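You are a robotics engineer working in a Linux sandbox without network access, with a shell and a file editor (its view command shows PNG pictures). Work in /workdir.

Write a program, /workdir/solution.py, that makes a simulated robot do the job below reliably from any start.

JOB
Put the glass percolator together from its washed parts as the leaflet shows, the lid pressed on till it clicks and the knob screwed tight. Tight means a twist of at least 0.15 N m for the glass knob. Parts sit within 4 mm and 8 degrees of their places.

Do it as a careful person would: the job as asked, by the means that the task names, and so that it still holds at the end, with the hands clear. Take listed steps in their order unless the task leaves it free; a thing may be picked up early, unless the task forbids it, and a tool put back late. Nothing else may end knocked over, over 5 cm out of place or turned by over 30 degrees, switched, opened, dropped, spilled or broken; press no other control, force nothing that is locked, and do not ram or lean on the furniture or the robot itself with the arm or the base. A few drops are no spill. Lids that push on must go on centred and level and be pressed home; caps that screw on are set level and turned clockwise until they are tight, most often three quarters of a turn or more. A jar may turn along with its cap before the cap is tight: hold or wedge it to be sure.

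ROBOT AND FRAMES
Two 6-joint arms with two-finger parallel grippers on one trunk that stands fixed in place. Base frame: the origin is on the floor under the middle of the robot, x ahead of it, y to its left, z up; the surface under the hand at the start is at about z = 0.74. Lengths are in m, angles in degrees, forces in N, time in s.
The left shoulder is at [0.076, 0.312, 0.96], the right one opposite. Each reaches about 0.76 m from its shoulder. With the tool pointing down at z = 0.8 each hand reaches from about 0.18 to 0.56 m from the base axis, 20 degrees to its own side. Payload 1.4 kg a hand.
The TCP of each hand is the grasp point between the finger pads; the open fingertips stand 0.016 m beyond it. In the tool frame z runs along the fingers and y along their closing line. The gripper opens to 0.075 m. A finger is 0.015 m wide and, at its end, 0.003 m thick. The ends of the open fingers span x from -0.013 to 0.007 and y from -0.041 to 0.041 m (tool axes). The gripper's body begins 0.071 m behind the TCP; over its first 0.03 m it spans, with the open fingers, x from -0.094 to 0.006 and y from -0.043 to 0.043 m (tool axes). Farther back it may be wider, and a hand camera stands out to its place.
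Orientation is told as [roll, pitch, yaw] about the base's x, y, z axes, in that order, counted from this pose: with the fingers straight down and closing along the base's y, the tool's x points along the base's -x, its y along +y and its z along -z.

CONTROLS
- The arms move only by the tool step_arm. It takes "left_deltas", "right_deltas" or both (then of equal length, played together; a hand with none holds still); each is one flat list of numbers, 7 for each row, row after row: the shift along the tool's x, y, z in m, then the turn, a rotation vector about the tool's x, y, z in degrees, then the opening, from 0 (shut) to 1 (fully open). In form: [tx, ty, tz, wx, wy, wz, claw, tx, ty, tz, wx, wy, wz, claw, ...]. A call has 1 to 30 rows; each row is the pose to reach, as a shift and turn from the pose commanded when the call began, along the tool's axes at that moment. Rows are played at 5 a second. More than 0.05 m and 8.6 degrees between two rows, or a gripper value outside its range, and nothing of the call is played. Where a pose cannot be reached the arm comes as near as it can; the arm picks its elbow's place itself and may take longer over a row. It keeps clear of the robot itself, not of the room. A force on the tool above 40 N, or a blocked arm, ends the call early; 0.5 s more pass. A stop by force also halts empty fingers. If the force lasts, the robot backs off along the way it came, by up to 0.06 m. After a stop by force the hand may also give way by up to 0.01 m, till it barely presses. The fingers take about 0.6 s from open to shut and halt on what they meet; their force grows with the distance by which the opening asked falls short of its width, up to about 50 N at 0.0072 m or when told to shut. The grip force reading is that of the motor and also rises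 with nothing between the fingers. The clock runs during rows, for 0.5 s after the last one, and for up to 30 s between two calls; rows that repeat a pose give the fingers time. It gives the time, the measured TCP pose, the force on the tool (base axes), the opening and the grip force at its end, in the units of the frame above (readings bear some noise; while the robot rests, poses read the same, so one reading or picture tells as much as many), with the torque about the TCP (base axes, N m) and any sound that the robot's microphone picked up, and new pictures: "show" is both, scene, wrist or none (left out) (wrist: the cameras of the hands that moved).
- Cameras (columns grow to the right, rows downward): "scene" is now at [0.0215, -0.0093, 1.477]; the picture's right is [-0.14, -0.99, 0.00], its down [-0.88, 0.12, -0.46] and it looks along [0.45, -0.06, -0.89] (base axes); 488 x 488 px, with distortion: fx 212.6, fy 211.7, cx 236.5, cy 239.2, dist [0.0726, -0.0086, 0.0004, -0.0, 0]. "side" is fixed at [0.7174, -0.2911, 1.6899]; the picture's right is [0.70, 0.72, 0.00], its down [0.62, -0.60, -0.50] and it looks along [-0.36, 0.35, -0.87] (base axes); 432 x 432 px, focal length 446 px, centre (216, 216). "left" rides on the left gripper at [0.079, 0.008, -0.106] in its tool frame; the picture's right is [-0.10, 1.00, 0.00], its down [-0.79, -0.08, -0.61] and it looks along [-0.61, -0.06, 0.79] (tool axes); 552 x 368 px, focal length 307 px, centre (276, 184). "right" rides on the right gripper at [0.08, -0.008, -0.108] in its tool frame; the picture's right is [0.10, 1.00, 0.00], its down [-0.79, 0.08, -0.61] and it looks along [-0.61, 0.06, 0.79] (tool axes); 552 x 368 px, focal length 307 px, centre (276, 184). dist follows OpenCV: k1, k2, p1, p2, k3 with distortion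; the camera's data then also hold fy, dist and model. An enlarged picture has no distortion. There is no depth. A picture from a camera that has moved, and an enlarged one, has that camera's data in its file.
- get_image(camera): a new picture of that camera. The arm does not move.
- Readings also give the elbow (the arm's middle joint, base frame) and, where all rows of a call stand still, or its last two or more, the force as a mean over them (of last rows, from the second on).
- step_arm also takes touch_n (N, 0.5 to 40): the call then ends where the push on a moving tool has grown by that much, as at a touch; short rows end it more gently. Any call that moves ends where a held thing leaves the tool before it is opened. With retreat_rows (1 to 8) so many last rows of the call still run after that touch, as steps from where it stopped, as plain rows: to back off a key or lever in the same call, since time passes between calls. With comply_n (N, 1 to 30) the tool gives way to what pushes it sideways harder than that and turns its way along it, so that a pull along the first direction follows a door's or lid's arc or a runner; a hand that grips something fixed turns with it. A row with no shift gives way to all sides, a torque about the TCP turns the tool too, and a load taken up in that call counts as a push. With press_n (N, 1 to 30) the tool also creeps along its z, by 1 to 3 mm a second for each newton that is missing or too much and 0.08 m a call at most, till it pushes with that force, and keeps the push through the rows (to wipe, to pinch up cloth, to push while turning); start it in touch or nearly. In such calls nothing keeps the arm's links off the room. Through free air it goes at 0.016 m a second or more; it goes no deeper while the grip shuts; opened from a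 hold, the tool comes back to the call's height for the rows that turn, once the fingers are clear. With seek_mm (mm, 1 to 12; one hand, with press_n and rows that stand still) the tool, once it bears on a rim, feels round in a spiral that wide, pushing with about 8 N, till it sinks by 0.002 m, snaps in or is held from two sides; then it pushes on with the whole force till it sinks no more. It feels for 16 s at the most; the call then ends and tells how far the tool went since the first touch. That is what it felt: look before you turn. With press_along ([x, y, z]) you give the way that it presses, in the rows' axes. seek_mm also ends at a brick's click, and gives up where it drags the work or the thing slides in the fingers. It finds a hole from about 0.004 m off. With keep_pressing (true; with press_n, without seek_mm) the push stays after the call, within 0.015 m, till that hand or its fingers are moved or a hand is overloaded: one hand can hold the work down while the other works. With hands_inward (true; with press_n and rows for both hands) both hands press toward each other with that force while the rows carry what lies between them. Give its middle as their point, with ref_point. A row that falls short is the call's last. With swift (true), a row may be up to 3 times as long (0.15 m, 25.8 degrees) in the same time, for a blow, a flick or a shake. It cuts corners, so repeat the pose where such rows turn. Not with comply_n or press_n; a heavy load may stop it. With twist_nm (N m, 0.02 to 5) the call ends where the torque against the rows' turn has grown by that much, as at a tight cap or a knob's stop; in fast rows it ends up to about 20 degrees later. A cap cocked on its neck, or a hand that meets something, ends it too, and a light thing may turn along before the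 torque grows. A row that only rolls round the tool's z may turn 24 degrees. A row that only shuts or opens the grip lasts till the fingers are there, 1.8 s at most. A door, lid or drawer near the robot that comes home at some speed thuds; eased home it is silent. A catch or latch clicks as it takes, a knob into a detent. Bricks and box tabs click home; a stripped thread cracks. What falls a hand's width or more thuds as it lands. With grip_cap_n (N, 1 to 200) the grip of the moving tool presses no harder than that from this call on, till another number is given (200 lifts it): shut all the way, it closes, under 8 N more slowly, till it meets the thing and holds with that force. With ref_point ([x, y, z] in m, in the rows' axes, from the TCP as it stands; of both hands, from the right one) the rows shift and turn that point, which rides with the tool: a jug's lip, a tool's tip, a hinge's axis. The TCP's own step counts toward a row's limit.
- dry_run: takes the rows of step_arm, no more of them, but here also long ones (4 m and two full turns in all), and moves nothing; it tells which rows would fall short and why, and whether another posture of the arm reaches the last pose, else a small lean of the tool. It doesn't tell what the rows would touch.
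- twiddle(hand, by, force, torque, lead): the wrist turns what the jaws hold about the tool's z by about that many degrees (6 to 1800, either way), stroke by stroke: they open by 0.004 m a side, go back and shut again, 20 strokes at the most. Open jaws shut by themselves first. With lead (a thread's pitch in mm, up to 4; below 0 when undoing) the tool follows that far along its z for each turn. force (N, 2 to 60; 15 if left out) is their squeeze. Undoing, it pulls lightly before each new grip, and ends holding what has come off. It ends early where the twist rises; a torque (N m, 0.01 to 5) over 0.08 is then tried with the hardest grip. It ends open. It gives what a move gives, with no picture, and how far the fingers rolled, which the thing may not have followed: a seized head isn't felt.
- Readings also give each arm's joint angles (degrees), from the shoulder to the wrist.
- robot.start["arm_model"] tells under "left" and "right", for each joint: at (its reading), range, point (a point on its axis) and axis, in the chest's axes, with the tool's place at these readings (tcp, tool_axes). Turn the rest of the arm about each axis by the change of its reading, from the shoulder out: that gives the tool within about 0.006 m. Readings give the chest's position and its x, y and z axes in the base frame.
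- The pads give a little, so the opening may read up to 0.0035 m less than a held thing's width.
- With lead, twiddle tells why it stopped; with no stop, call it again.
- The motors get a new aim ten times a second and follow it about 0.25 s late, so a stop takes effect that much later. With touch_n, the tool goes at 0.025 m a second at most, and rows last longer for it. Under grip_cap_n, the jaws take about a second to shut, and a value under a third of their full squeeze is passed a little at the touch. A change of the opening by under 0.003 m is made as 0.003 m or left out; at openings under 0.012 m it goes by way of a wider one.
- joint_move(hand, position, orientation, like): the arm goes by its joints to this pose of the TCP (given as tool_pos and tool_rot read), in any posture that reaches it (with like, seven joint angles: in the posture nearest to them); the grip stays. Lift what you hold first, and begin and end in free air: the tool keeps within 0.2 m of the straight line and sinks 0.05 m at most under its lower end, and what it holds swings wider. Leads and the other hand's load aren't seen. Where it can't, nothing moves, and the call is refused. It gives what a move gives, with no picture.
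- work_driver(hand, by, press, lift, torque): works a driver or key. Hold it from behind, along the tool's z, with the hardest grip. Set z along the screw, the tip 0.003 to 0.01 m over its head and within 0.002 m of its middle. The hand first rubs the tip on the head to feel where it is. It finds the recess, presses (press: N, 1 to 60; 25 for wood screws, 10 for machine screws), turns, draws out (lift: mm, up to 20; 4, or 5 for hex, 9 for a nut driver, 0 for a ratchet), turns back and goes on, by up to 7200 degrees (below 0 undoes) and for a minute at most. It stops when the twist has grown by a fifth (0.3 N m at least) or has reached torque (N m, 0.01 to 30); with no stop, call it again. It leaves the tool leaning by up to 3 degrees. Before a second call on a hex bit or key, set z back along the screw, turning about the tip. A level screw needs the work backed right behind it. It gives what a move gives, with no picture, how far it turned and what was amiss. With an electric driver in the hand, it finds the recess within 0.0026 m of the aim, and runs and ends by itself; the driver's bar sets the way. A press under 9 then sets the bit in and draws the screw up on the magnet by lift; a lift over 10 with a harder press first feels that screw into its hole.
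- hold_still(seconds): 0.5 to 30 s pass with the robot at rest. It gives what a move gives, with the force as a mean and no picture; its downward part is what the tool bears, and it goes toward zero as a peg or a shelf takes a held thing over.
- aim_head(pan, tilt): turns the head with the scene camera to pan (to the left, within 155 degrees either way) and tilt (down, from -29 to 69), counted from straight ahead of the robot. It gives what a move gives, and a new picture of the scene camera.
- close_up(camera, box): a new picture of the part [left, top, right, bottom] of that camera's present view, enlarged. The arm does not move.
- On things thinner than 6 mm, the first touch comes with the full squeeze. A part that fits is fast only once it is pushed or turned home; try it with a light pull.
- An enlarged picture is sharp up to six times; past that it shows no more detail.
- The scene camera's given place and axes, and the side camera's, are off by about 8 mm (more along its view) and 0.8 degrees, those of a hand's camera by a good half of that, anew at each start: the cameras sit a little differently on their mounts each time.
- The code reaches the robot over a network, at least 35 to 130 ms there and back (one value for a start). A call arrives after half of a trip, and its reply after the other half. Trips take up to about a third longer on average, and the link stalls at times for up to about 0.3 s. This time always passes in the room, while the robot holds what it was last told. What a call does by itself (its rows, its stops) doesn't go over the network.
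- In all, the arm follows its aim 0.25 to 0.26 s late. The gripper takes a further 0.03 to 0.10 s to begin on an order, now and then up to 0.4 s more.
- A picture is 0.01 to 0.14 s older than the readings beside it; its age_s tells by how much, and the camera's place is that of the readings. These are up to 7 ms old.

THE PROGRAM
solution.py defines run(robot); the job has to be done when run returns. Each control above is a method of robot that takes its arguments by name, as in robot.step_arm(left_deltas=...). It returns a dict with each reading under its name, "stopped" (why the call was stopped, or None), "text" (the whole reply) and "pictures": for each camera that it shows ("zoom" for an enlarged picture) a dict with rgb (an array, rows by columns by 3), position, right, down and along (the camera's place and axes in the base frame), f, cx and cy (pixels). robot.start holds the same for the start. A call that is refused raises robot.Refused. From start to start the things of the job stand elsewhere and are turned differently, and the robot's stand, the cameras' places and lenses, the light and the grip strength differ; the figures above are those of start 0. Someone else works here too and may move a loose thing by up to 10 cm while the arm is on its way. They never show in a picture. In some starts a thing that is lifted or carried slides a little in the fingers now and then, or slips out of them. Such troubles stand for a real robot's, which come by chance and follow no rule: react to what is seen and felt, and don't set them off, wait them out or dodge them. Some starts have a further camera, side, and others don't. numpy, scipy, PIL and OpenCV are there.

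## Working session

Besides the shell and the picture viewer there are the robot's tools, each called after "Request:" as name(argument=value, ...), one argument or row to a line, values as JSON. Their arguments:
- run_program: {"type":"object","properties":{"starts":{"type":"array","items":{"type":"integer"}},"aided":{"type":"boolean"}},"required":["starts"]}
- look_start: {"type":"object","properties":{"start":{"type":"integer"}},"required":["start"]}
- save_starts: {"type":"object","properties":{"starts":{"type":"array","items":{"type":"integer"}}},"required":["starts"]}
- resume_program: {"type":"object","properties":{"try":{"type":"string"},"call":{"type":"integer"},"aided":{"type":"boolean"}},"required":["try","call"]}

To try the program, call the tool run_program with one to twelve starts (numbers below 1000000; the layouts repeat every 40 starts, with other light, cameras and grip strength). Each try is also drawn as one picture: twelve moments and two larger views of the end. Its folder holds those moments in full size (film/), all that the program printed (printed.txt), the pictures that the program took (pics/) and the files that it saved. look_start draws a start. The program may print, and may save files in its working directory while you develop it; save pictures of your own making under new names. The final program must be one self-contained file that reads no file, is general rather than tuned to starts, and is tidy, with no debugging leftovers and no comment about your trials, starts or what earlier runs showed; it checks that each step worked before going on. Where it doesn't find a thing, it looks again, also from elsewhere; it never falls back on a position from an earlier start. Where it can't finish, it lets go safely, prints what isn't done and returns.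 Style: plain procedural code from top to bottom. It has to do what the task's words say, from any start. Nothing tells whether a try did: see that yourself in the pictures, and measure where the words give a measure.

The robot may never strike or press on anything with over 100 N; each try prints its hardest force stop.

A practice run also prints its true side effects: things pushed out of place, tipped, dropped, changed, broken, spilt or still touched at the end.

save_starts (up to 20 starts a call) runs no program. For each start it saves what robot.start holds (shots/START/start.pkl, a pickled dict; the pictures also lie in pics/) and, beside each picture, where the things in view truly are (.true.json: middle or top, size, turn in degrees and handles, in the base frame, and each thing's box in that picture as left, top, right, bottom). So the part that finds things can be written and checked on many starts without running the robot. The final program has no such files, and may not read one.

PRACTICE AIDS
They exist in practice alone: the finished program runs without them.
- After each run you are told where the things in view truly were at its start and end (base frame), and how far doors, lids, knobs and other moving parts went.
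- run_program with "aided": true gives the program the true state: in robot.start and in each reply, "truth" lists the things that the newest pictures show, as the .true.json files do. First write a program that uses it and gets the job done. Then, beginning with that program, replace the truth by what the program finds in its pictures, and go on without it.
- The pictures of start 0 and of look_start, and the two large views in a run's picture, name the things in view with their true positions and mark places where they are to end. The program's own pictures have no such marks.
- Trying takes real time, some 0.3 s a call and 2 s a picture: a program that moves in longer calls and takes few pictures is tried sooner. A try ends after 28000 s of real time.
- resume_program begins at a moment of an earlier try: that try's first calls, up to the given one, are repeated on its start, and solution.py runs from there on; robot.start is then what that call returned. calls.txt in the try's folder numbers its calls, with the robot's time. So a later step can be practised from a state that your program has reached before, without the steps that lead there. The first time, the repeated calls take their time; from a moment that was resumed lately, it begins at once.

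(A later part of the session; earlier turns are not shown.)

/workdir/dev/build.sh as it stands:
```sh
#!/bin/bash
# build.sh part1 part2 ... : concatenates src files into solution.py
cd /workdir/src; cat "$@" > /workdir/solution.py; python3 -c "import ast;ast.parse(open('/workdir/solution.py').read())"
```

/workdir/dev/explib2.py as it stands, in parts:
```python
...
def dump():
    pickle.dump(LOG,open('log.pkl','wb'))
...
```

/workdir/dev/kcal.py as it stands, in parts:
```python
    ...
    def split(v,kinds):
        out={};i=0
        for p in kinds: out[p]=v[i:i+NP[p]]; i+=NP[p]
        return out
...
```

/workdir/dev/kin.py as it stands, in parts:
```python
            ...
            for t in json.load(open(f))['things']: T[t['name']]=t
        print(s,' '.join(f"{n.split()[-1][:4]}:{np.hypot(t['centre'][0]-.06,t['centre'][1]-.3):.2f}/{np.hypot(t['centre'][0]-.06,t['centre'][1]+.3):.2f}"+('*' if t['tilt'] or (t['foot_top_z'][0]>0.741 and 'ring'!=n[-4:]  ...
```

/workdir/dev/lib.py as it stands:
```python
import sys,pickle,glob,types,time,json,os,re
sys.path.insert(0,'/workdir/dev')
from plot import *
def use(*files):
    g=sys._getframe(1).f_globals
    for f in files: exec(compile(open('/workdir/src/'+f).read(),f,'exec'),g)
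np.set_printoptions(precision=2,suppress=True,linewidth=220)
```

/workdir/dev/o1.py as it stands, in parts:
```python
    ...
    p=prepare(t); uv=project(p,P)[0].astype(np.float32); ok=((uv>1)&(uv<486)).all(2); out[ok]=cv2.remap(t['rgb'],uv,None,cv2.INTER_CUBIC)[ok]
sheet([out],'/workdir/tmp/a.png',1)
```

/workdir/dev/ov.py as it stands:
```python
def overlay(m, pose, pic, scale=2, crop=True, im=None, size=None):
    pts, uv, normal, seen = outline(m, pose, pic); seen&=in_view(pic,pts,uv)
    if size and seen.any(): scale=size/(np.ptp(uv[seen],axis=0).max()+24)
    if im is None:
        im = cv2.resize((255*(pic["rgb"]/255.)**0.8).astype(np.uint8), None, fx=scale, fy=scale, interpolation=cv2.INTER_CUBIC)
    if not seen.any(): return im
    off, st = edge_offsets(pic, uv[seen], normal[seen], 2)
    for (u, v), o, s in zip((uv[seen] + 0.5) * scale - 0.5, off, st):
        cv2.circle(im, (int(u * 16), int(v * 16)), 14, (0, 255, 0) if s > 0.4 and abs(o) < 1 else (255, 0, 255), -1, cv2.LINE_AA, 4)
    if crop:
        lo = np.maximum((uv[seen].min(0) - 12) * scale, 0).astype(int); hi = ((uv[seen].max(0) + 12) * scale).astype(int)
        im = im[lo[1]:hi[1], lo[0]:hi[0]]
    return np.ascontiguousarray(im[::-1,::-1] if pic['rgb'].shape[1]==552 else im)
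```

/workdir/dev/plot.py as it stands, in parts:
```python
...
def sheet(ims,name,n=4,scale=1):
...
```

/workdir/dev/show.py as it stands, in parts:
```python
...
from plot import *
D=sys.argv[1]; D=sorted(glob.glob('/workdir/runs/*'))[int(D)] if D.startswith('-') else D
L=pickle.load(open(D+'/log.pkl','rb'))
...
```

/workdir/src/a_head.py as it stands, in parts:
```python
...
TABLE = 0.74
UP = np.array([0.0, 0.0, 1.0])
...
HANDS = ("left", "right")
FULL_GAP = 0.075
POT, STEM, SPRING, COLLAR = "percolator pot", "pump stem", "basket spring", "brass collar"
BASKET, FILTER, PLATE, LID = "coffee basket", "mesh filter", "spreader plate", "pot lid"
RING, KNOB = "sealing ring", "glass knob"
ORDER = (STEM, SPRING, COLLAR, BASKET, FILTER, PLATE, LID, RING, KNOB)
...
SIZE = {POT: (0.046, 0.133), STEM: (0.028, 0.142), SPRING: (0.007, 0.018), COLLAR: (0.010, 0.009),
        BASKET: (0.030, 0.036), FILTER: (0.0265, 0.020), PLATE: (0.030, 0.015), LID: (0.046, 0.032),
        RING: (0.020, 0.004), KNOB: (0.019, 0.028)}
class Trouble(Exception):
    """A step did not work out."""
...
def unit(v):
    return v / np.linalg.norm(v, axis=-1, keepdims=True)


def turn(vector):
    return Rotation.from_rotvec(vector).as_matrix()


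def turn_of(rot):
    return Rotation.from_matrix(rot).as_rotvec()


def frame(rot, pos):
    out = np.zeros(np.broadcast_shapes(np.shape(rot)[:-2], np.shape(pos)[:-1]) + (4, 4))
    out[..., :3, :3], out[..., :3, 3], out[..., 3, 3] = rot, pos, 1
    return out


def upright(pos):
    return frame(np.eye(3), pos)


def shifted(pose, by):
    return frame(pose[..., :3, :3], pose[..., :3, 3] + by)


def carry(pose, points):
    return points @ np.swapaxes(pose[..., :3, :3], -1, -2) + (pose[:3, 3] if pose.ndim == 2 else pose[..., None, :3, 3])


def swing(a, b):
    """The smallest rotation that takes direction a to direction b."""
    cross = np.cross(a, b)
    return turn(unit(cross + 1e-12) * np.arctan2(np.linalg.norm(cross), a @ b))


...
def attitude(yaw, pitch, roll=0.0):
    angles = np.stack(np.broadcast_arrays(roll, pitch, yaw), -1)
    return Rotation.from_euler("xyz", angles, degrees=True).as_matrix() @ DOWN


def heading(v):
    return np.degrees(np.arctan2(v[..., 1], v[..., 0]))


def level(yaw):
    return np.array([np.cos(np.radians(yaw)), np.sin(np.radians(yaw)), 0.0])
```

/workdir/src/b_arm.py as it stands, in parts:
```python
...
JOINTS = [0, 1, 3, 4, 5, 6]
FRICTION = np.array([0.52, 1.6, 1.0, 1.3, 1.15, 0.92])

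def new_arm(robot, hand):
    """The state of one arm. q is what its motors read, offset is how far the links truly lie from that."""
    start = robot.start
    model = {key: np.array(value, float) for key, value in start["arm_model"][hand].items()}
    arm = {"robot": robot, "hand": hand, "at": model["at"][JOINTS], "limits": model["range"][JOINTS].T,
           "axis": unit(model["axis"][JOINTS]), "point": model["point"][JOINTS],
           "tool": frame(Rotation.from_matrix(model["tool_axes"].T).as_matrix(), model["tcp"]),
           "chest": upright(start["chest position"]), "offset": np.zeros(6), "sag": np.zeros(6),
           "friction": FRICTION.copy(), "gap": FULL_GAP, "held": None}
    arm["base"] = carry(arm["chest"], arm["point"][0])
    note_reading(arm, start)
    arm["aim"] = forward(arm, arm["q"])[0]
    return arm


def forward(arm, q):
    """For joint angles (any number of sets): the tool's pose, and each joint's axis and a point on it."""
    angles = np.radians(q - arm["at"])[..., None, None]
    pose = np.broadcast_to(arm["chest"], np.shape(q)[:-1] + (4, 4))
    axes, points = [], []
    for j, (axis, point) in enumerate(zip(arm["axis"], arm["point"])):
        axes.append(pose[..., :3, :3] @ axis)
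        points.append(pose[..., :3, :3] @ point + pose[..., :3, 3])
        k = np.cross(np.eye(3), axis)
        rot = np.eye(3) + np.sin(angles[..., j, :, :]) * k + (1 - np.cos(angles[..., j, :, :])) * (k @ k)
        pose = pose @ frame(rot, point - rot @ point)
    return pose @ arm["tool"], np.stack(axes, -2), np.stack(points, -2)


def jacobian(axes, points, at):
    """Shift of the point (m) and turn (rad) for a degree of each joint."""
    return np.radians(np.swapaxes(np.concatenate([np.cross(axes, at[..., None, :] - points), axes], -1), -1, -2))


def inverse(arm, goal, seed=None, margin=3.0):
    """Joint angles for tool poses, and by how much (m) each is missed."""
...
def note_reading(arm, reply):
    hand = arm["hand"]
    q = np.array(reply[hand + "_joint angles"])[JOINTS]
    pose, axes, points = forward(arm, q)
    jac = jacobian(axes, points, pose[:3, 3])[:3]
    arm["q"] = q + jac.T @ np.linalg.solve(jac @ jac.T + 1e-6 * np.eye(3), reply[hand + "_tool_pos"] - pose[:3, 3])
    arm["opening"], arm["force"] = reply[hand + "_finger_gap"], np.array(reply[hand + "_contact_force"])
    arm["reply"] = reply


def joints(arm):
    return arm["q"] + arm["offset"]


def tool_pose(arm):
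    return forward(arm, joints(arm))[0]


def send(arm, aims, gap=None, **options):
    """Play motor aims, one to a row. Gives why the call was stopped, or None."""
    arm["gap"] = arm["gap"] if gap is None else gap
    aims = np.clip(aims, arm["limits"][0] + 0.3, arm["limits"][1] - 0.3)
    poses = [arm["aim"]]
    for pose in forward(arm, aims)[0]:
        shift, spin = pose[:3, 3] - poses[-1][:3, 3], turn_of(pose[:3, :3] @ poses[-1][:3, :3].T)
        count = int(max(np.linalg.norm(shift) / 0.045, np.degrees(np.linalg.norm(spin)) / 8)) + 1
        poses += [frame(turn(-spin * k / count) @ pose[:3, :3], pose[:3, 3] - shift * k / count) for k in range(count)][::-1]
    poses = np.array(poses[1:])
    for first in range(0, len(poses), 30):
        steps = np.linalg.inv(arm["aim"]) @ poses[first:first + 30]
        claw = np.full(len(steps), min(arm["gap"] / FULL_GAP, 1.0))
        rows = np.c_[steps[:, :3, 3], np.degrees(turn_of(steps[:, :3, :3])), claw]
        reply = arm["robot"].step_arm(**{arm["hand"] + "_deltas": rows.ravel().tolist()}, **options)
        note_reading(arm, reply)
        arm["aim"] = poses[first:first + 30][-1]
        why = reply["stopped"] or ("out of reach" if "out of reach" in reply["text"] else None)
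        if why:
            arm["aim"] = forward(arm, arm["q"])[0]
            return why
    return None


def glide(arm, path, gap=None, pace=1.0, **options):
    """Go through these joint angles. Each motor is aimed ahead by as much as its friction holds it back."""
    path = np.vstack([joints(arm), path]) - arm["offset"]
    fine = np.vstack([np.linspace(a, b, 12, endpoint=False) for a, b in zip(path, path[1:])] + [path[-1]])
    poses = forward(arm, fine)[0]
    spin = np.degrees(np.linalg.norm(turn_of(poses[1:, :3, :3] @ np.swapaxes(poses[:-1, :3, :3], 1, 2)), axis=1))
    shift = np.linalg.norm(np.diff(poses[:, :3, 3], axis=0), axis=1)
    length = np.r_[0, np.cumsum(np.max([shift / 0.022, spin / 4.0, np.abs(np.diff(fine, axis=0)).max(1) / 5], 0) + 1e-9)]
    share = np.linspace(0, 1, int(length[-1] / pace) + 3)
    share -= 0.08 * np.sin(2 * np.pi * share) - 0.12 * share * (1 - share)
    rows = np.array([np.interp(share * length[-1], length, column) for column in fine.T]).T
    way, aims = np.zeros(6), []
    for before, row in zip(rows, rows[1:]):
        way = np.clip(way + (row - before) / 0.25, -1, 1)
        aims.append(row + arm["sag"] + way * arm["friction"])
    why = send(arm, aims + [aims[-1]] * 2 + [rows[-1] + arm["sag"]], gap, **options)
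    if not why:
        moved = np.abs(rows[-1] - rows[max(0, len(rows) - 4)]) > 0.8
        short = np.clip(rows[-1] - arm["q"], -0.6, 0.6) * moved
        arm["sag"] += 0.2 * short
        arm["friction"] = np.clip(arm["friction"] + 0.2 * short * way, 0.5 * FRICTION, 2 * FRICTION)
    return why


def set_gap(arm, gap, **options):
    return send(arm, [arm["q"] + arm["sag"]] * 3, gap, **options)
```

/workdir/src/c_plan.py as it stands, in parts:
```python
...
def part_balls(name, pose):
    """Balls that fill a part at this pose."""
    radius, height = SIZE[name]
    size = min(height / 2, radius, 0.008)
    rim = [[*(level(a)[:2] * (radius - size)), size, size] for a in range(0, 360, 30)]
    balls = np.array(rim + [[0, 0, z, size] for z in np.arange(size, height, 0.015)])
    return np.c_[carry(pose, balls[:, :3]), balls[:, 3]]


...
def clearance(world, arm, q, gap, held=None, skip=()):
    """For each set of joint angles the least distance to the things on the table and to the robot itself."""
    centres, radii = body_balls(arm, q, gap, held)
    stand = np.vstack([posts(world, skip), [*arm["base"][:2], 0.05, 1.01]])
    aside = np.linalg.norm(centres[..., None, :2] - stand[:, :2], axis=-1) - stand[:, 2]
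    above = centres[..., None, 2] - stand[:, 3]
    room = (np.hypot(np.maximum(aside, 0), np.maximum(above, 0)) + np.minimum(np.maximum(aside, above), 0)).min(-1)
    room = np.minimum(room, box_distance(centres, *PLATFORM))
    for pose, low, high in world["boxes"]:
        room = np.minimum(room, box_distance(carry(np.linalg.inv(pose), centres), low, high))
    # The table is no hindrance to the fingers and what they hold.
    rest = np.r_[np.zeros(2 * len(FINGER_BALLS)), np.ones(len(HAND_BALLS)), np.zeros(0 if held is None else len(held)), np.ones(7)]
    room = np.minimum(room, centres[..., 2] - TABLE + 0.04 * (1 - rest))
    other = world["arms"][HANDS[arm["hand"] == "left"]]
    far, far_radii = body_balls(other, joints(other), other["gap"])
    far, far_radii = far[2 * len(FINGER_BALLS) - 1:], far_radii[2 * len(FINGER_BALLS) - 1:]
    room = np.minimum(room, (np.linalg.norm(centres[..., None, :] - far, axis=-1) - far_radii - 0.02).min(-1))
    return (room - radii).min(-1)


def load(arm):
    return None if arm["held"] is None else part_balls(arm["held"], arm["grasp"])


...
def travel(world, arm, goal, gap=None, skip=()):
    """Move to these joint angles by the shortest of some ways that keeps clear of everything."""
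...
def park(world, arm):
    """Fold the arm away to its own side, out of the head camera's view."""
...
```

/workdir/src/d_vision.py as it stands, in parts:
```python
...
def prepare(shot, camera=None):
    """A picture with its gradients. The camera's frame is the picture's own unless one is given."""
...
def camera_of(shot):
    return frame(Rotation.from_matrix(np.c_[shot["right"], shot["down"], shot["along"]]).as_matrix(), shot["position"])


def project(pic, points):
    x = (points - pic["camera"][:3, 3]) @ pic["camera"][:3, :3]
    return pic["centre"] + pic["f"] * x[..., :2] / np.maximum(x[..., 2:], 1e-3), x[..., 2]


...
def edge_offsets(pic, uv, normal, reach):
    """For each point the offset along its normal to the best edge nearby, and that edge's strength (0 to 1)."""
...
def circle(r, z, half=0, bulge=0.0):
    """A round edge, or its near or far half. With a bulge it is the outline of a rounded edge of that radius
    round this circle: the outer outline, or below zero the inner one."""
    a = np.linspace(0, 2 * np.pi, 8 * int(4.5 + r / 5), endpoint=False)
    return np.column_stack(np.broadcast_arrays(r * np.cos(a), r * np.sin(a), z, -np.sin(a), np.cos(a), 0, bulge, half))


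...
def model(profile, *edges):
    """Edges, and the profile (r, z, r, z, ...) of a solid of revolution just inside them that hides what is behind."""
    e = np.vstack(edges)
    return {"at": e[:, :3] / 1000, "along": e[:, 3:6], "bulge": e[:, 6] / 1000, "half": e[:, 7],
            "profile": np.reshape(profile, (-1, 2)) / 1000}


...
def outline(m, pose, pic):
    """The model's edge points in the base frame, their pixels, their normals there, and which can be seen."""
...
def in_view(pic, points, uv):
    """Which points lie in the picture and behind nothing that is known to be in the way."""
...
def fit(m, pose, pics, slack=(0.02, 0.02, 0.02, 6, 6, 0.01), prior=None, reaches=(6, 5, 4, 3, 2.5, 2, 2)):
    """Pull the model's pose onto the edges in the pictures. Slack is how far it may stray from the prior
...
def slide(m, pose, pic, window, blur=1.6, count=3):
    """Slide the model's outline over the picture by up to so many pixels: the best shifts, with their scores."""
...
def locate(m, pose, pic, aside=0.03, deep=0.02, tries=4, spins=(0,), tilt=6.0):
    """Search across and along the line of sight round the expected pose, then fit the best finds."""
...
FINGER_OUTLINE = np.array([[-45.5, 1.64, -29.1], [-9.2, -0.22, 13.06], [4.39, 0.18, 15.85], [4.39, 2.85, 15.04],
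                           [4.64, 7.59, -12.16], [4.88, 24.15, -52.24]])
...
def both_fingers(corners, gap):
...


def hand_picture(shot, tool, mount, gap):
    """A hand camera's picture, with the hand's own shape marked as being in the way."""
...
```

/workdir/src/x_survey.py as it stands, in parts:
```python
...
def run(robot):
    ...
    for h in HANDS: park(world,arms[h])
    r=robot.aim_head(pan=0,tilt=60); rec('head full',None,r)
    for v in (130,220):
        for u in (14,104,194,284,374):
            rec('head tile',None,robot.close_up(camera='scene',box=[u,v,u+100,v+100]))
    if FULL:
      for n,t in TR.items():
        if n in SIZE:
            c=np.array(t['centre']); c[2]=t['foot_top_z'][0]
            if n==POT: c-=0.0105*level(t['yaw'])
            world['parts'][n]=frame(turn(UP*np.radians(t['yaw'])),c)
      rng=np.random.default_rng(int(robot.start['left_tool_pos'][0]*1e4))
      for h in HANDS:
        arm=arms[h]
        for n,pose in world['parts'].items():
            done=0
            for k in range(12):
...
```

View /workdir/start0/pics/000_side.png

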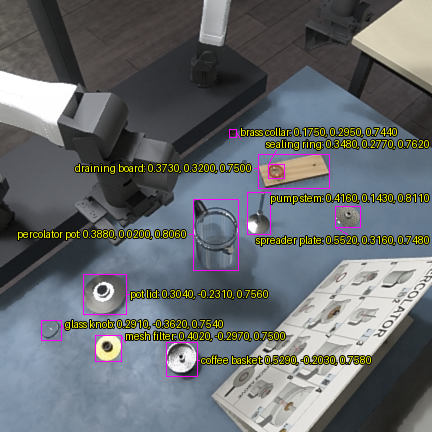

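```bash
cd /workdir && cp -r src src_ctx2 && python3 - <<'E'
s=open('src/b_arm.py').read()
a=s.index('def new_arm'); b=s.index('def forward')
s=s[:a]+'''def new_arm(robot, hand):
    """The state of one arm. q is what its motors read; error is how far its joints (degrees) and its base
    (degrees about x and y, mm) truly lie from what they read, and doubt is the covariance of that."""
    start = robot.start
    given = {key: np.array(value, float) for key, value in start["arm_model"][hand].items()}
    arm = {"robot": robot, "hand": hand, "at": given["at"][JOINTS], "limits": given["range"][JOINTS].T,
           "axis": unit(given["axis"][JOINTS]), "point": given["point"][JOINTS],
           "tool": frame(Rotation.from_matrix(given["tool_axes"].T).as_matrix(), given["tcp"]),
           "chest": upright(start["chest position"]), "drift": np.eye(4), "error": np.zeros(11),
           "sag": np.zeros(6), "friction": FRICTION.copy(), "kick": np.array([FRICTION, FRICTION]),
           "gap": FULL_GAP, "held": None}
    arm["base"] = carry(arm["chest"], arm["point"][0])
    note_reading(arm, start)
    arm["aim"] = arm["q"]
    return arm


'''+s[b:]
s=s.replace('np.broadcast_to(arm["chest"], np.shape','np.broadcast_to(arm["drift"] @ arm["chest"], np.shape')
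s=s.replace('''    arm["q"] = q + jac.T @ np.linalg.solve(jac @ jac.T + 1e-6 * np.eye(3), reply[hand + "_tool_pos"] - pose[:3, 3])
''','''    rounding = carry(arm["drift"], np.array(reply[hand + "_tool_pos"])) - pose[:3, 3]
    arm["q"] = q + jac.T @ np.linalg.solve(jac @ jac.T + 1e-6 * np.eye(3), rounding)
''')
s=s.replace('return arm["q"] + arm["offset"]','return arm["q"] + arm["error"][:6]').replace('- arm["offset"]','- arm["error"][:6]')
a=s.index('def send'); b=s.index('def glide')
s=s[:a]+'''def send(arm, aims, gap=None, **options):
    """Play motor aims, one to a row. Gives why the call was stopped, or None."""
    arm["gap"] = arm["gap"] if gap is None else gap
    aims = np.clip(aims, arm["limits"][0] + 0.3, arm["limits"][1] - 0.3)
    poses = [forward(arm, arm["aim"])[0]]
    for pose in forward(arm, aims)[0]:
        shift, spin = pose[:3, 3] - poses[-1][:3, 3], turn_of(pose[:3, :3] @ poses[-1][:3, :3].T)
        count = int(max(np.linalg.norm(shift) / 0.045, np.degrees(np.linalg.norm(spin)) / 8)) + 1
        poses += [frame(turn(-spin * k / count) @ pose[:3, :3], pose[:3, 3] - shift * k / count) for k in range(count)][::-1]
    arm["aim"] = aims[-1]
    for first in range(0, len(poses) - 1, 30):
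        steps = np.linalg.inv(poses[first]) @ np.array(poses[first + 1:first + 31])
        claw = np.full(len(steps), min(arm["gap"] / FULL_GAP, 1.0))
        rows = np.c_[steps[:, :3, 3], np.degrees(turn_of(steps[:, :3, :3])), claw]
        reply = arm["robot"].step_arm(**{arm["hand"] + "_deltas": rows.ravel().tolist()}, **options)
        for each in (arm, arm["other"]):
            note_reading(each, reply)
        if reply["stopped"] or "out of reach" in reply["text"]:
            for each in (arm, arm["other"]) if reply["stopped"] else (arm,):
                each["aim"] = each["q"]
            return reply["stopped"] or "out of reach"
    return None


'''+s[b:]
s+='''

def way_to(arm, point, goal, used):
    """By how much these three joints have to turn to bring a point that rides with the tool to the goal."""
    step = np.zeros(6)
    for _ in range(2):
        pose, axes, points = forward(arm, joints(arm) + step)
        at = carry(pose, point)
        step[used] += np.linalg.solve(jacobian(axes, points, at)[:3, used], goal - at)
    return step


def creep(arm, step, tolerance):
    """Turn the joints by small angles, with short kicks against their friction, till each is within its tolerance."""
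    goal = arm["q"] + step
    for _ in range(10):
        before, want = arm["q"], np.abs(goal - arm["q"])
        way = np.sign(goal - before) * (want > tolerance)
        if not way.any():
            break
        side = (way > 0).astype(int), np.arange(6)
        rest = before + arm["sag"]
        send(arm, [rest + way * (arm["kick"][side] + 1.2 * want)] * 2 + [rest + way * want])
        short = np.abs(way) * want - (arm["q"] - before) * way
        arm["kick"][side] += np.clip(0.5 * short + 0.06 * FRICTION * (short > 0.75 * want), -0.15, 0.25)
        arm["kick"] = np.clip(arm["kick"], 0.4 * FRICTION, 2.2 * FRICTION)
'''
open('src/b_arm.py','w').write(s)
s=open('src/c_plan.py').read()
s=s.replace('''other = world["arms"][HANDS[arm["hand"] == "left"]]''','''other = arm["other"]''')
s=s.replace('''        radius, height = SIZE[name]
        if name in skip:''','''        radius, height = SIZE[name][0], world["pot top"] if name == POT else SIZE[name][1]
        if name in skip:''')
open('src/c_plan.py','w').write(s)
E
cat > src/e_eye.py <<'E'


# ---------------------------------------------------------------- seeing with the hands

def snap(arm, points, margin):
    """An enlarged picture from the hand's camera that takes in these points and so much round them."""
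    full = arm["robot"].start["pictures"][arm["hand"]]
    size = np.array(full["rgb"].shape[1::-1], float)
    tool = tool_pose(arm)
    uv, depth = project({"camera": tool @ arm["mount"], "f": full["f"], "centre": np.array([full["cx"], full["cy"]])}, points)
    pad = margin * full["f"] / max(depth.min(), 0.05)
    low, high = np.clip(uv.min(0) - pad, 0, size), np.clip(uv.max(0) + pad, 0, size)
    half = size * np.clip(((high - low) / size).max(), 0.17, 0.99) / 2
    middle = np.clip((low + high) / 2, half, size - half)
    shot = arm["robot"].close_up(camera=arm["hand"], box=np.r_[middle - half, middle + half].tolist())["pictures"]["zoom"]
    return hand_picture(shot, tool, arm["mount"], arm["opening"])


def finger_model(gap):
    edges = []
    for corners in both_fingers(FINGER_OUTLINE, gap):
        for a, b in zip(corners, corners[1:]):
            points = np.linspace(a, b, int(np.linalg.norm(b - a) ** 0.7) + 3)[1:-1]
            edges.append(np.c_[points, np.tile(np.r_[unit(b - a), 0, 0], (len(points), 1))])
    return model([0, 0, 0, 0], *edges)


def find_mount(arm):
    """Find where the camera truly sits on the hand from the outlines of the fingers. Gives how well they fit."""
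    mounts = []
    for gap in (0.025, 0.06):
        set_gap(arm, gap)
        fingers, tool = finger_model(arm["opening"]), tool_pose(arm)
        pic = snap(arm, carry(tool, fingers["at"]), 0.01)
        pic["hulls"], pic["free"][:] = (), True
        pose = locate(fingers, tool, pic, 0.012, 0.01, 8, tilt=0.4)[0]
        pose, score, _ = fit(fingers, pose, [pic], (0.004, 0.004, 0.004, 0.3, 0.3, 0.3), tool, (3, 2, 2))
        mounts.append((score, np.linalg.inv(pose) @ pic["camera"]))
    score, mount = max(mounts, key=lambda x: x[0])
    if score > 0.4:
        arm["mount"] = mount
    return score


def error_effect(arm, q, at):
    """How each of the arm's errors shifts a point that rides with the tool (mm) and tilts it (degrees)."""
    _, axes, points = forward(arm, q)
    effect = jacobian(np.vstack([axes, np.eye(3)[:2]]), np.vstack([points, arm["base"], arm["base"]]), at)
    return np.c_[np.vstack([1000 * effect[:3], np.degrees(effect[3:5])]), np.eye(5, 3)]


def correct(arm, effect, miss, noise):
    """One step of a Kalman filter on the arm's errors. A miss that is far too large is left out."""
    spread = effect @ arm["doubt"] @ effect.T + noise
    use = np.abs(miss) < 3.5 * np.sqrt(np.diag(spread))
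    use[:2] = use[:2].all()
    gain = arm["doubt"] @ effect[use].T @ np.linalg.inv(spread[use][:, use])
    arm["error"] = arm["error"] + gain @ miss[use]
    arm["doubt"] = arm["doubt"] - gain @ effect[use] @ arm["doubt"]
    rot = turn(np.radians(np.r_[arm["error"][6:8], 0]))
    arm["drift"] = frame(rot, arm["base"] - rot @ arm["base"] + arm["error"][8:] / 1000)


def ready_arm(arm):
    """What is known before the arm has seen anything: it sags, and its hand is turned more than it is shifted."""
    arm["mount"] = np.linalg.inv(tool_pose(arm)) @ camera_of(arm["robot"].start["pictures"][arm["hand"]])
    arm["error"][7] = -1.0
    arm["doubt"] = np.diag(np.square([0.7, 0.3, 0.3, 2.0, 1.3, 2.0, 0.25, 0.5, 15, 15, 15]))
    at = np.r_[arm["base"][:2] * 0.7 + [0.36, 0], 0.8]
    effect = error_effect(arm, inverse(arm, frame(attitude(0, -20), at))[0], at)[:3]
    correct(arm, effect, [0, 0, -3.7] - effect @ arm["error"], np.diag(np.square([8, 9, 4])))


def learn(arm, seen, cov, known):
    """Correct the arm's errors by a thing that is known to stand upright there. Gives its pose as seen after that."""
    in_tool = np.linalg.inv(tool_pose(arm)) @ seen
    miss = np.r_[1000 * (known - seen[:3, 3]), np.degrees(np.cross(seen[:3, 2], UP)[:2])]
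    scale = np.r_[1000, 1000, 1000, np.degrees([1, 1])]
    noise = 4 * cov[:5, :5] * np.outer(scale, scale) + np.diag(np.square([3, 3, 0.8, 0.35, 0.35]))
    arm["doubt"] = arm["doubt"] + np.diag(np.square([0, 0, 0, 0.08, 0.08, 0.08, 0, 0, 0.4, 0.4, 0.2]))
    correct(arm, error_effect(arm, joints(arm), seen[:3, 3]), miss, noise)
    return tool_pose(arm) @ in_tool
E
cat > dev/t_mount.py <<'E'
from lib import *
use('a_head.py','b_arm.py','c_plan.py','d_vision.py','e_eye.py')
V,M=pickle.load(open('/workdir/tmp/mounts.pkl','rb')); print(list(M)[:3])
for f in sorted(glob.glob('/workdir/runs/01[23]*/log.pkl')):
    L,TR,st=pickle.load(open(f,'rb'))
    for h in HANDS:
        arm=new_arm(types.SimpleNamespace(start=st),h); out=[]
        for r in L:
            if r['tag']=='finger zoom' and r['hand']==h:
                tool=forward(arm,r['q'])[0]; pic=prepare(r['pic']); fingers=finger_model(r['opening'])
                pose = locate(fingers, tool, pic, 0.012, 0.01, 8, tilt=0.4)[0]
                pose, score, _ = fit(fingers, pose, [pic], (0.004, 0.004, 0.004, 0.3, 0.3, 0.3), tool, (3, 2, 2))
                m=np.linalg.inv(pose)@pic['camera']; k=[k for k in M if f.split('/')[-2] in k and h in k][0]
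                e=m@np.linalg.inv(M[k]); out.append('g%.3f s%.2f %s %s'%(r['opening'],score,e[:3,3]*1000,np.degrees(turn_of(e[:3,:3]))))
        print(f.split('/')[-2],h,' | '.join(out))
E
cd dev && python3 t_mount.py
```

```text
['2_start4left', '2_start4right', '3_start1left']Traceback (most recent call last):
  File "/workdir/dev/t_mount.py", line 13, in <module>
    m=np.linalg.inv(pose)@pic['camera']; k=[k for k in M if f.split('/')[-2] in k and h in k][0]
                                           ~~~~~~~~~~~~~~~~~~~~~~~~~~~~~~~~~~~~~~~~~~~~~~~~~~^^^
IndexError: list index out of range
```

```bash
cd /workdir/dev && sed -i "s/f.split('\/')\[-2\] in k and h in k/f.split('\/')[-2][2:]+h==k/" t_mount.py && python3 t_mount.py
```

```text
['2_start4left', '2_start4right', '3_start1left']
012_start4 left g0.075 s0.85 [ 0.04 -0.06 -0.35] [-0.25 -0.05 -0.15] | g0.050 s0.87 [ 0.05 -0.02 -0.26] [-0.15 -0.03 -0.12] | g0.025 s0.90 [ 0.01  0.   -0.08] [-0.07 -0.04 -0.06] | g0.010 s0.91 [-0.04  0.02 -0.01] [-0.09 -0.04 -0.06]
012_start4 right g0.075 s0.86 [ 0.06  0.08 -0.2 ] [0.17 0.09 0.18] | g0.050 s0.89 [ 0.08  0.05 -0.14] [0.09 0.05 0.2 ] | g0.025 s0.84 [ 0.05  0.02 -0.04] [0.05 0.07 0.15] | g0.010 s0.84 [ 0.14 -0.   -0.22] [0.07 0.06 0.17]
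013_start1 left g0.075 s0.81 [ 0.01  0.11 -0.32] [ 0.08 -0.14  0.21] | g0.050 s0.88 [-0.04  0.05 -0.12] [ 0.03 -0.11  0.14] | g0.025 s0.86 [ 0.12  0.01 -0.27] [ 0.05 -0.1   0.12] | g0.010 s0.82 [ 0.4   0.03 -0.72] [ 0.04 -0.13  0.13]
013_start1 right g0.075 s0.81 [ 0.   -0.1  -0.16] [-0.09  0.06 -0.2 ] | g0.050 s0.86 [ 0.01 -0.05 -0.08] [-0.08  0.07 -0.22] | g0.025 s0.87 [ 0.07 -0.02 -0.08] [-0.06  0.09 -0.2 ] | g0.010 s0.86 [ 0.32 -0.05 -0.41] [ 0.02  0.07 -0.19]Traceback (most recent call last):
  File "/workdir/dev/t_mount.py", line 13, in <module>
    m=np.linalg.inv(pose)@pic['camera']; k=[k for k in M if f.split('/')[-2][2:]+h==k][0]
                                           ~~~~~~~~~~~~~~~~~~~~~~~~~~~~~~~~~~~~~~~~~~~^^^
IndexError: list index out of range
```

```bash
cd /workdir && cat > src/g_pick.py <<'E'


# ---------------------------------------------------------------- taking a part

# The part's width where it is gripped, how high above its underside the fingertips go, and the squeeze in N.
GRIP = {STEM: (0.0078, 0.095, 30), SPRING: (0.013, 0.004, 10), COLLAR: (0.020, 0.0015, 20), BASKET: (0.0124, 0.024, 30),
        FILTER: (0.021, 0.006, 20), PLATE: (0.0176, 0.004, 20), LID: (0.028, 0.0195, 40), RING: (0.040, -0.004, 3),
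        KNOB: (0.038, 0.004, 30)}
GOOD = {POT: 0.42, STEM: 0.3, SPRING: 0.25, COLLAR: 0.45, BASKET: 0.45, FILTER: 0.55, PLATE: 0.45, LID: 0.45, RING: 0.55, KNOB: 0.35}
PAD = np.array([-0.001, 0, 0.011])
STAND_OFF = 0.045
YAWS = np.arange(-105, 106, 15.0)


def grip_pose(name, at, yaw, pitch):
    """The tool's pose that grips the part when it stands at that point."""
    rot = attitude(yaw, pitch)
    pos = at - rot @ PAD
    pos[..., 2] = at[..., 2] + GRIP[name][1] - (rot[..., 2, :] @ FINGER_OUTLINE[1:3].T / 1000).min(-1)
    return frame(rot, pos)


def wide_gap(name):
    return GRIP[name][0] + (0.014 if name == BASKET else 0.02)


def postures(world, arm, goals, rise, gap, skip):
    """Joint angles for these tool poses, and a cost for each: it has to be reached, also from above, with room round it."""
    q, miss = inverse(arm, goals)
    high, miss_high = inverse(arm, shifted(goals, UP * rise), q)
    cost = np.full(q.shape[:-1], np.inf)
    ok = np.maximum(miss, miss_high) < 0.001
    if ok.any():
        room = np.minimum(clearance(world, arm, q[ok], gap, None, skip), clearance(world, arm, high[ok], gap, None, skip))
        bent = np.maximum(40 - np.minimum(q[ok][:, 2], high[ok][:, 2]), 0)
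        cost[ok] = np.where(room > 0.002, np.abs(q[ok][:, 5]) / 100 + bent / 30 + (np.maximum(0.02 - room, 0) / 0.008) ** 2, np.inf)
    return q, cost


def best_grip(world, arm, name, at, pitch):
    """The best yaw to grip the part with at that point, and its cost."""
    yaws = heading(at - arm["base"]) + YAWS
    cost = postures(world, arm, grip_pose(name, at, yaws, pitch), STAND_OFF, wide_gap(name), (name,))[1]
    if name == RING and "board" in world:
        cost += 6 * np.abs(level(0) @ np.swapaxes(attitude(yaws, 0), 1, 2) @ world["board"][:3, 0]) ** 2
    return yaws[cost.argmin()], cost.min()


def look(arm, name, pose, aside, solids=()):
    """Find the part near that pose in a new picture. Gives its pose, the share of it that was found, and the covariance."""
    m = MODELS[name]
    pic = snap(arm, carry(pose, m["at"][m["at"][:, 2] > 0.1] if name == POT else m["at"]), aside + 0.003)
    pic["solids"] = solids
    return locate(m, pose, pic, aside, aside, spins=range(0, 360, 30) if name == SPRING else (0,))


def reach(arm, goal, **options):
    """Move the tool in a straight line to that pose."""
    now = tool_pose(arm)
    share = np.linspace(0, 1, 2 + int(np.linalg.norm(goal[:3, 3] - now[:3, 3]) / 0.012))[1:, None]
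    line = frame(turn(share * turn_of(goal[:3, :3] @ now[:3, :3].T)) @ now[:3, :3], now[:3, 3] + share * (goal[:3, 3] - now[:3, 3]))
    return glide(arm, inverse(arm, line, joints(arm), 1.0)[0], **options)


def rise(arm, by, **options):
    return reach(arm, shifted(tool_pose(arm), UP * by), **options)


def settle(arm, point, goal, aside, deep):
    """Bring a point that rides with the tool to the goal, within so much aside and so much in height."""
    for _ in range(3):
        miss = goal - carry(tool_pose(arm), point)
        if np.hypot(*miss[:2]) < aside and abs(miss[2]) < deep:
            break
        tolerance = np.array([aside * 80, deep * 110, 9, aside * 150, 9, 9])
        creep(arm, way_to(arm, point, goal, [0, 1, 3]), tolerance)


def check_grip(arm, aside=0.004):
    """See how the part lies in the fingers."""
    name = arm["held"]
    if arm["opening"] < GRIP[name][0] * 0.6 - 0.002:
        raise Trouble("the %s is not in the fingers" % name)
    pose, score, _ = look(arm, name, tool_pose(arm) @ arm["grasp"], aside)
    if score < GOOD[name]:
        pose, score, _ = look(arm, name, tool_pose(arm) @ arm["grasp"], 0.015)
    if score < GOOD[name] * 0.7:
        raise Trouble("the %s is not to be seen in the fingers" % name)
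    arm["grasp"] = np.linalg.inv(tool_pose(arm)) @ pose


def pick(world, arm, name, yaw, pitch):
    pose = world["parts"][name]
    travel(world, arm, inverse(arm, shifted(grip_pose(name, pose[:3, 3], yaw, pitch), UP * STAND_OFF))[0], wide_gap(name) + 0.015)
    seen, score, cov = look(arm, name, pose, 0.02)
    if score < GOOD[name]:
        raise Trouble("the %s is not where it was" % name)
    seen = learn(arm, seen, cov, pose[:3, 3])
    for height in (0.012, 0):
        goal = shifted(grip_pose(name, seen[:3, 3], yaw, pitch), UP * height)
        reach(arm, goal, gap=wide_gap(name), pace=0.5)
        if height == 0:
            settle(arm, PAD, carry(goal, PAD), 0.001, 0.0015)
        again, score, _ = look(arm, name, seen, 0.005)
        if score > GOOD[name] * 0.8:
            seen = again
    settle(arm, PAD, carry(grip_pose(name, seen[:3, 3], yaw, pitch), PAD), 0.0015, 0.002)
    set_gap(arm, 0, grip_cap_n=GRIP[name][2])
    send(arm, [arm["aim"]] * 3)
    grasp = np.linalg.inv(tool_pose(arm)) @ seen
    arm["held"], arm["grasp"] = name, shifted(grasp, [0, -carry(grasp, UP * (GRIP[name][1] + 0.006))[1], 0])
    del world["parts"][name]
    rise(arm, 0.025, pace=0.5)
    check_grip(arm)
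E
cat > src/h_place.py <<'E'


# ---------------------------------------------------------------- setting a part in its place

# Heights above the table: of what the part has to go over, and of its underside when it is let go and when seated.
PLACE = {STEM: (0.132, 0.005, 0.004), SPRING: (0.146, 0.075, 0.061), COLLAR: (0.146, 0.083, 0.079),
         BASKET: (0.146, 0.091, 0.088), FILTER: (0.146, 0.098, 0.090), PLATE: (0.146, 0.127, 0.124),
         LID: (0.146, 0.127, 0.125), RING: (0.157, 0.147, 0.143), KNOB: (0.157, 0.150, 0.146)}
HOVER = 0.007


def best_place(world, arm, name, pitch):
    """The best yaw to set the part into the pot with, and its cost."""
    pot = world["parts"][POT][:3, 3]
    yaws = heading(pot - arm["base"]) + YAWS
    entry, loose, _ = PLACE[name]
    cost = postures(world, arm, grip_pose(name, pot + UP * loose, yaws, pitch), entry + 0.025 - loose, GRIP[name][0] + 0.006, (POT, name))[1]
    return yaws[cost.argmin()], cost.min()


def stack_solids(world, pot, skip=None):
    return [(MODELS[POT]["profile"], pot)] + [(MODELS[name]["profile"], pot @ pose) for name, pose in world["stack"].items()
                                              if name not in (skip, SPRING)]


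def held_solid(arm):
    return [(MODELS[arm["held"]]["profile"], tool_pose(arm) @ arm["grasp"])] if arm["held"] not in (None, SPRING) else []


def see_pot(world, arm, aside):
    """Find the pot's rim in the hand's camera."""
    known = world["parts"][POT]
    seen, score, cov = look(arm, POT, known, aside, held_solid(arm))
    if score < GOOD[POT]:
        raise Trouble("the pot is not where it was")
    rim = shifted(seen, seen[:3, 2] * 0.125)
    cov = None if cov is None else cov
    if aside > 0.01:
        lever = np.eye(6)
        lever[:3, 3:] = -np.cross(np.eye(3), seen[:3, 2] * 0.125)
        rim = learn(arm, rim, lever @ cov @ lever.T, known[:3, 3] + UP * 0.125)
    world["parts"][POT] = frame(known[:3, :3], rim[:3, 3] - UP * 0.125)
    return world["parts"][POT]


def see_stacked(world, arm, name, slack):
    """Measure how a part that is already in the pot stands there. Gives the share of it that was found."""
    pot = world["parts"][POT]
    m, prior = MODELS[name], pot @ upright(UP * PLACE[name][2])
    pose = pot @ world["stack"][name]
    pic = snap(arm, carry(pose, m["at"][m["at"][:, 2] > 0.1] if name == STEM else m["at"]), 0.006)
    pic["solids"] = stack_solids(world, pot, name) + held_solid(arm)
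    guesses = [pose] + [shifted(pose, pic["camera"][:3, :2] @ shift * project(pic, pose[:3, 3])[1] / pic["f"])
                        for _, shift in slide(m, pose, pic, 40)]
    pose, score, _ = max((fit(m, guess, [pic], slack, prior) for guess in guesses), key=lambda x: x[1])
    if score > 0.2:
        world["stack"][name] = np.linalg.inv(pot) @ pose
    return score


def target(world, name, height):
    """The point at that height on the axis that the part has to follow, and the way of that axis."""
    guide = world["stack"].get(LID if name in (RING, KNOB) else None if name == LID else STEM, np.eye(4))
    guide = world["parts"][POT] @ guide
    return carry(guide, UP * (world["parts"][POT][2, 3] + height - guide[2, 3])), guide[:3, 2]


def hold_at(arm, at, axis, yaw):
    """The tool's pose that holds the part's underside at that point, along that axis."""
    held = tool_pose(arm) @ arm["grasp"]
    rot = swing(held[:3, 2], axis) @ tool_pose(arm)[:3, :3]
    rot = turn(axis * np.radians(yaw - heading(rot[:, 1]) + 90)) @ rot
    return frame(rot, at - rot @ arm["grasp"][:3, 3])


def line_up(world, arm, name, yaw):
    """Bring the part over its place, so that a turn of the shoulder alone will thread it on."""
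    entry = PLACE[name][0]
    reach(arm, hold_at(arm, *target(world, name, entry + HOVER + 0.002), yaw), pace=0.5)
    for _ in range(8):
        see_pot(world, arm, 0.004)
        if name in (SPRING, COLLAR):
            see_stacked(world, arm, STEM, (0.002, 0.002, 0.0004, 1.5, 1.5, 0.01))
        check_grip(arm)
        step = way_to(arm, arm["grasp"][:3, 3], target(world, name, entry)[0], [0, 1, 3])
        miss = np.abs(step[[0, 3]] * [0.0075, 0.0043])
        note("line", name, step=step[[0, 1, 3]], miss=miss * 1000)
        if miss.max() < (0.002 if name == STEM else 0.0006):
            return
        step[1] = 0
        creep(arm, step, np.array([0.04, 9, 9, 0.09, 9, 9]))
    if miss.max() > 0.0015:
        raise Trouble("the %s cannot be lined up" % name)


def let_go(arm, gap):
    set_gap(arm, gap)
    arm["held"] = None


def place(world, arm, name, yaw):
    entry, loose, seat = PLACE[name]
    pot = world["parts"][POT]
    travel(world, arm, inverse(arm, hold_at(arm, pot[:3, 3] + UP * (entry + 0.025), UP, yaw))[0])
    check_grip(arm)
    see_pot(world, arm, 0.02)
    if name in (RING, KNOB):
        see_stacked(world, arm, LID, (0.001, 0.001, 0.0005, 1, 1, 0.01))
    elif name not in (STEM, LID):
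        see_stacked(world, arm, STEM, (0.002, 0.002, 0.0004, 1.5, 1.5, 0.01))
    line_up(world, arm, name, yaw)
    step = way_to(arm, arm["grasp"][:3, 3], target(world, name, entry - 0.006)[0], [0, 1, 3])
    glide(arm, [joints(arm) + step * [0, 1, 0, 0, 0, 0]], pace=0.25)
    note("entered", name)
    reach(arm, hold_at(arm, *target(world, name, loose), yaw), pace=0.3)
    note("lowered", name)
    let_go(arm, GRIP[name][0] + 0.008)
    world["stack"][name] = upright(UP * seat)
    rise(arm, 0.03 + entry - loose - GRIP[name][1] + 0.01, pace=0.5)
    note("released", name)
E
cat > src/x_dev.py <<'E'


import pickle, time
PICS=[]; TR={}; T0=time.time(); W={}
np.set_printoptions(precision=2,suppress=True,linewidth=200)
def truth(cam='scene'):
    r=W['robot'].get_image(camera=cam)
    for t in r.get('truth',[]): TR[t['name']]=t
    return r
def tpose(n):
    t=TR[n]; c=np.array(t['centre']); c[2]=t['foot_top_z'][0]
    if n==POT: c-=0.0118*level(t['yaw'])
    return frame(turn(UP*np.radians(t['yaw'])),c)
def note(what,name,**kw):
    s=' '.join('%s=%s'%(k,np.round(v,2)) for k,v in kw.items())
    if what!='line':
        arm=W['arm']; r=truth(arm['hand']); PICS.append((what+' '+name,r['pictures'][arm['hand']]['rgb']))
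        if name in TR:
            t=TR[name]; s+=' true-pot %s z %.0f tilt %s'%(1000*(tpose(name)-tpose(POT))[:2,3],1000*(t['foot_top_z'][0]-TABLE),t['tilt'])
        if arm['held']:
            h=tool_pose(arm)@arm['grasp']; s+=' | bel %s'%(1000*(h-W['world']['parts'][POT])[:3,3])
        s+=' F %s'%arm['force'].round(0)
    print(' ',what,s)
exec(open('/workdir/dev/ov.py').read()) if False else None
def overlay(m,pose,pic):
    pts,uv,normal,seen=outline(m,pose,pic); seen&=in_view(pic,pts,uv); im=(255*(pic["rgb"]/255.)**0.8).astype(np.uint8)
    if seen.any():
        off,st=edge_offsets(pic,uv[seen],normal[seen],2)
        for (u,v),o,s in zip(uv[seen],off,st): cv2.circle(im,(int(u*16),int(v*16)),18,(0,255,0) if s>0.4 and abs(o)<1 else (255,0,255),-1,cv2.LINE_AA,4)
    return im
_snap=snap
def snap(arm,*a):
    W['pic']=_snap(arm,*a); return W['pic']
_look=look
def look(arm,name,pose,aside,solids=()):
    r=_look(arm,name,pose,aside,solids); PICS.append(('%s %.2f'%(name,r[1]),overlay(MODELS[name],r[0],W['pic'])))
    if VERB: print('   look',name,'s%.2f'%r[1],'d',1000*carry(r[0]-pose,MODELS[name]['at'].mean(0)),'tilt',np.degrees(r[0][:2,2]))
    return r
_ss=see_stacked
def see_stacked(world,arm,name,slack):
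    s=_ss(world,arm,name,slack); p=world['stack'][name]; PICS.append(('in %s %.2f'%(name,s),overlay(MODELS[name],world['parts'][POT]@p,W['pic'])))
    if VERB: print('   stacked',name,'s%.2f'%s,'top',1000*world['parts'][POT][:3,:3]@carry(p,UP*SIZE[name][1]),'tilt',np.degrees(p[:2,2]))
    return s
def setup(robot):
    W['robot']=robot
    arms={h:new_arm(robot,h) for h in HANDS}
    for h,o in zip(HANDS,HANDS[::-1]): arms[h]['other']=arms[o]
    world={'arms':arms,'parts':{},'boxes':[],'stack':{},'pot top':0.15}; W['world']=world
    for a in arms.values():
        ready_arm(a); print('mount',round(find_mount(a),2))
    for a in arms.values(): park(world,a)
    for t in robot.start['truth']: TR[t['name']]=t
    truth()
    for n in SIZE: world['parts'][n]=tpose(n)
    world['board']=tpose('draining board')
    return world
def run(robot):
    world=setup(robot)
    try:
        for name in ORDER[:UPTO]:
            plans=[]
            for arm in world['arms'].values():
                for pitch in (-22,-15,-28,-34):
                    y1,c1=best_grip(world,arm,name,world['parts'][name][:3,3],pitch); y2,c2=best_place(world,arm,name,pitch)
                    plans.append((c1+c2+abs(pitch+22)/10,arm['hand'],pitch,y1,y2))
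            cost,hand,pitch,y1,y2=min(plans); print(name,hand,'cost %.1f pitch %d yaw %.0f %.0f'%(cost,pitch,y1,y2))
            if cost==np.inf: break
            arm=W['arm']=world['arms'][hand]; park(world,arm['other'])
            pick(world,arm,name,y1,pitch); print('  grasp',arm['grasp'][:3,3]*1000,'open %.1f'%(arm['opening']*1000))
            place(world,arm,name,y2)
    except Trouble as e: print('TROUBLE',e)
    finally:
        for a in world['arms'].values(): print(a['hand'],'err',a['error'],'kick',a['kick'].ravel())
        pickle.dump([(t,cv2.imencode('.jpg',i)[1]) for t,i in PICS],open('pics.pkl','wb'))
UPTO=2; VERB=True
E
cat > dev/pv.py <<'E'
from lib import *
d=sorted(glob.glob('/workdir/runs/*'))[-1] if sys.argv[1]=='-' else glob.glob('/workdir/runs/'+sys.argv[1]+'*')[0]
P=pickle.load(open(d+'/pics.pkl','rb'))
if len(sys.argv)==2: print(d,[(i,t) for i,(t,_) in enumerate(P)]); sys.exit()
idx=[]
for a in sys.argv[2].split(','):
    if re.match(r'^-?\d+$',a): idx.append(int(a))
    elif re.match(r'^-?\d*:-?\d*$',a): idx+=list(range(len(P)))[slice(*[int(x) if x else None for x in a.split(':')])]
    else: idx+=[i for i,(t,_) in enumerate(P) if re.search(a,t)]
ims=[]
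for i in idx:
    im=cv2.imdecode(P[i][1],1)
    if im.shape[1]==552: im=np.ascontiguousarray(im[::-1,::-1])
    cv2.putText(im,'%d %s'%(i,P[i][0]),(4,18),0,0.6,(255,255,0),2); ims.append(im)
n=int(sys.argv[3]) if len(sys.argv)>3 else 4
sheet(ims,'/workdir/tmp/a.png',min(n,len(ims)),min(1,1600/(552*n)))
E
cat > dev/b.sh <<'E'
#!/bin/bash
cd /workdir; dev/build.sh $(cd src; ls [a-w]_*.py) "$@"
E
chmod +x dev/b.sh; dev/b.sh x_dev.py; python3 - <<'E'
import json,glob,numpy as np
for k in range(28):
    T={t['name']:t for f in glob.glob('/workdir/shots/%d/pics/*.true.json'%k) for t in json.load(open(f))['things']}
    d=lambda c,s:np.hypot(c[0]-0.06,c[1]-s*0.3)
    p=T['percolator pot']['centre']; ok=[s for s in (1,-1) if d(p,s)<0.53]
    print(k,ok,[n.split()[-1] for n,t in T.items() if n!='draining board' and not any(0.25<d(t['centre'],s)<0.6 for s in ok)])
E
```

```text
0 [1, -1] ['collar', 'knob']
1 [1, -1] []
2 [1, -1] ['plate']
3 [1, -1] []
4 [-1] ['stem', 'spring', 'collar']
5 [1, -1] ['knob']
6 [-1] ['stem', 'plate']
7 [1, -1] []
8 [-1] ['spring', 'collar', 'plate', 'lid']
9 [1, -1] []
10 [1, -1] ['filter', 'ring', 'knob']
11 [1] ['basket', 'filter', 'knob']
12 [-1] ['collar']
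13 [-1] ['stem', 'collar', 'plate']
14 [1, -1] ['knob']
15 [-1] ['spring', 'lid', 'leaflet']
16 [-1] ['plate', 'knob']
17 [1, -1] ['leaflet']
18 [1, -1] ['filter']
19 [1, -1] []
20 [-1] ['spring', 'collar']
21 [1, -1] []
22 [1, -1] ['lid']
23 [-1] ['spring', 'filter', 'ring']
24 [-1] ['stem', 'collar']
25 [1] ['collar', 'filter', 'plate', 'knob', 'bag']
26 [-1] ['spring', 'collar', 'plate']
27 [-1] ['stem', 'collar', 'plate', 'ring', 'knob']
```

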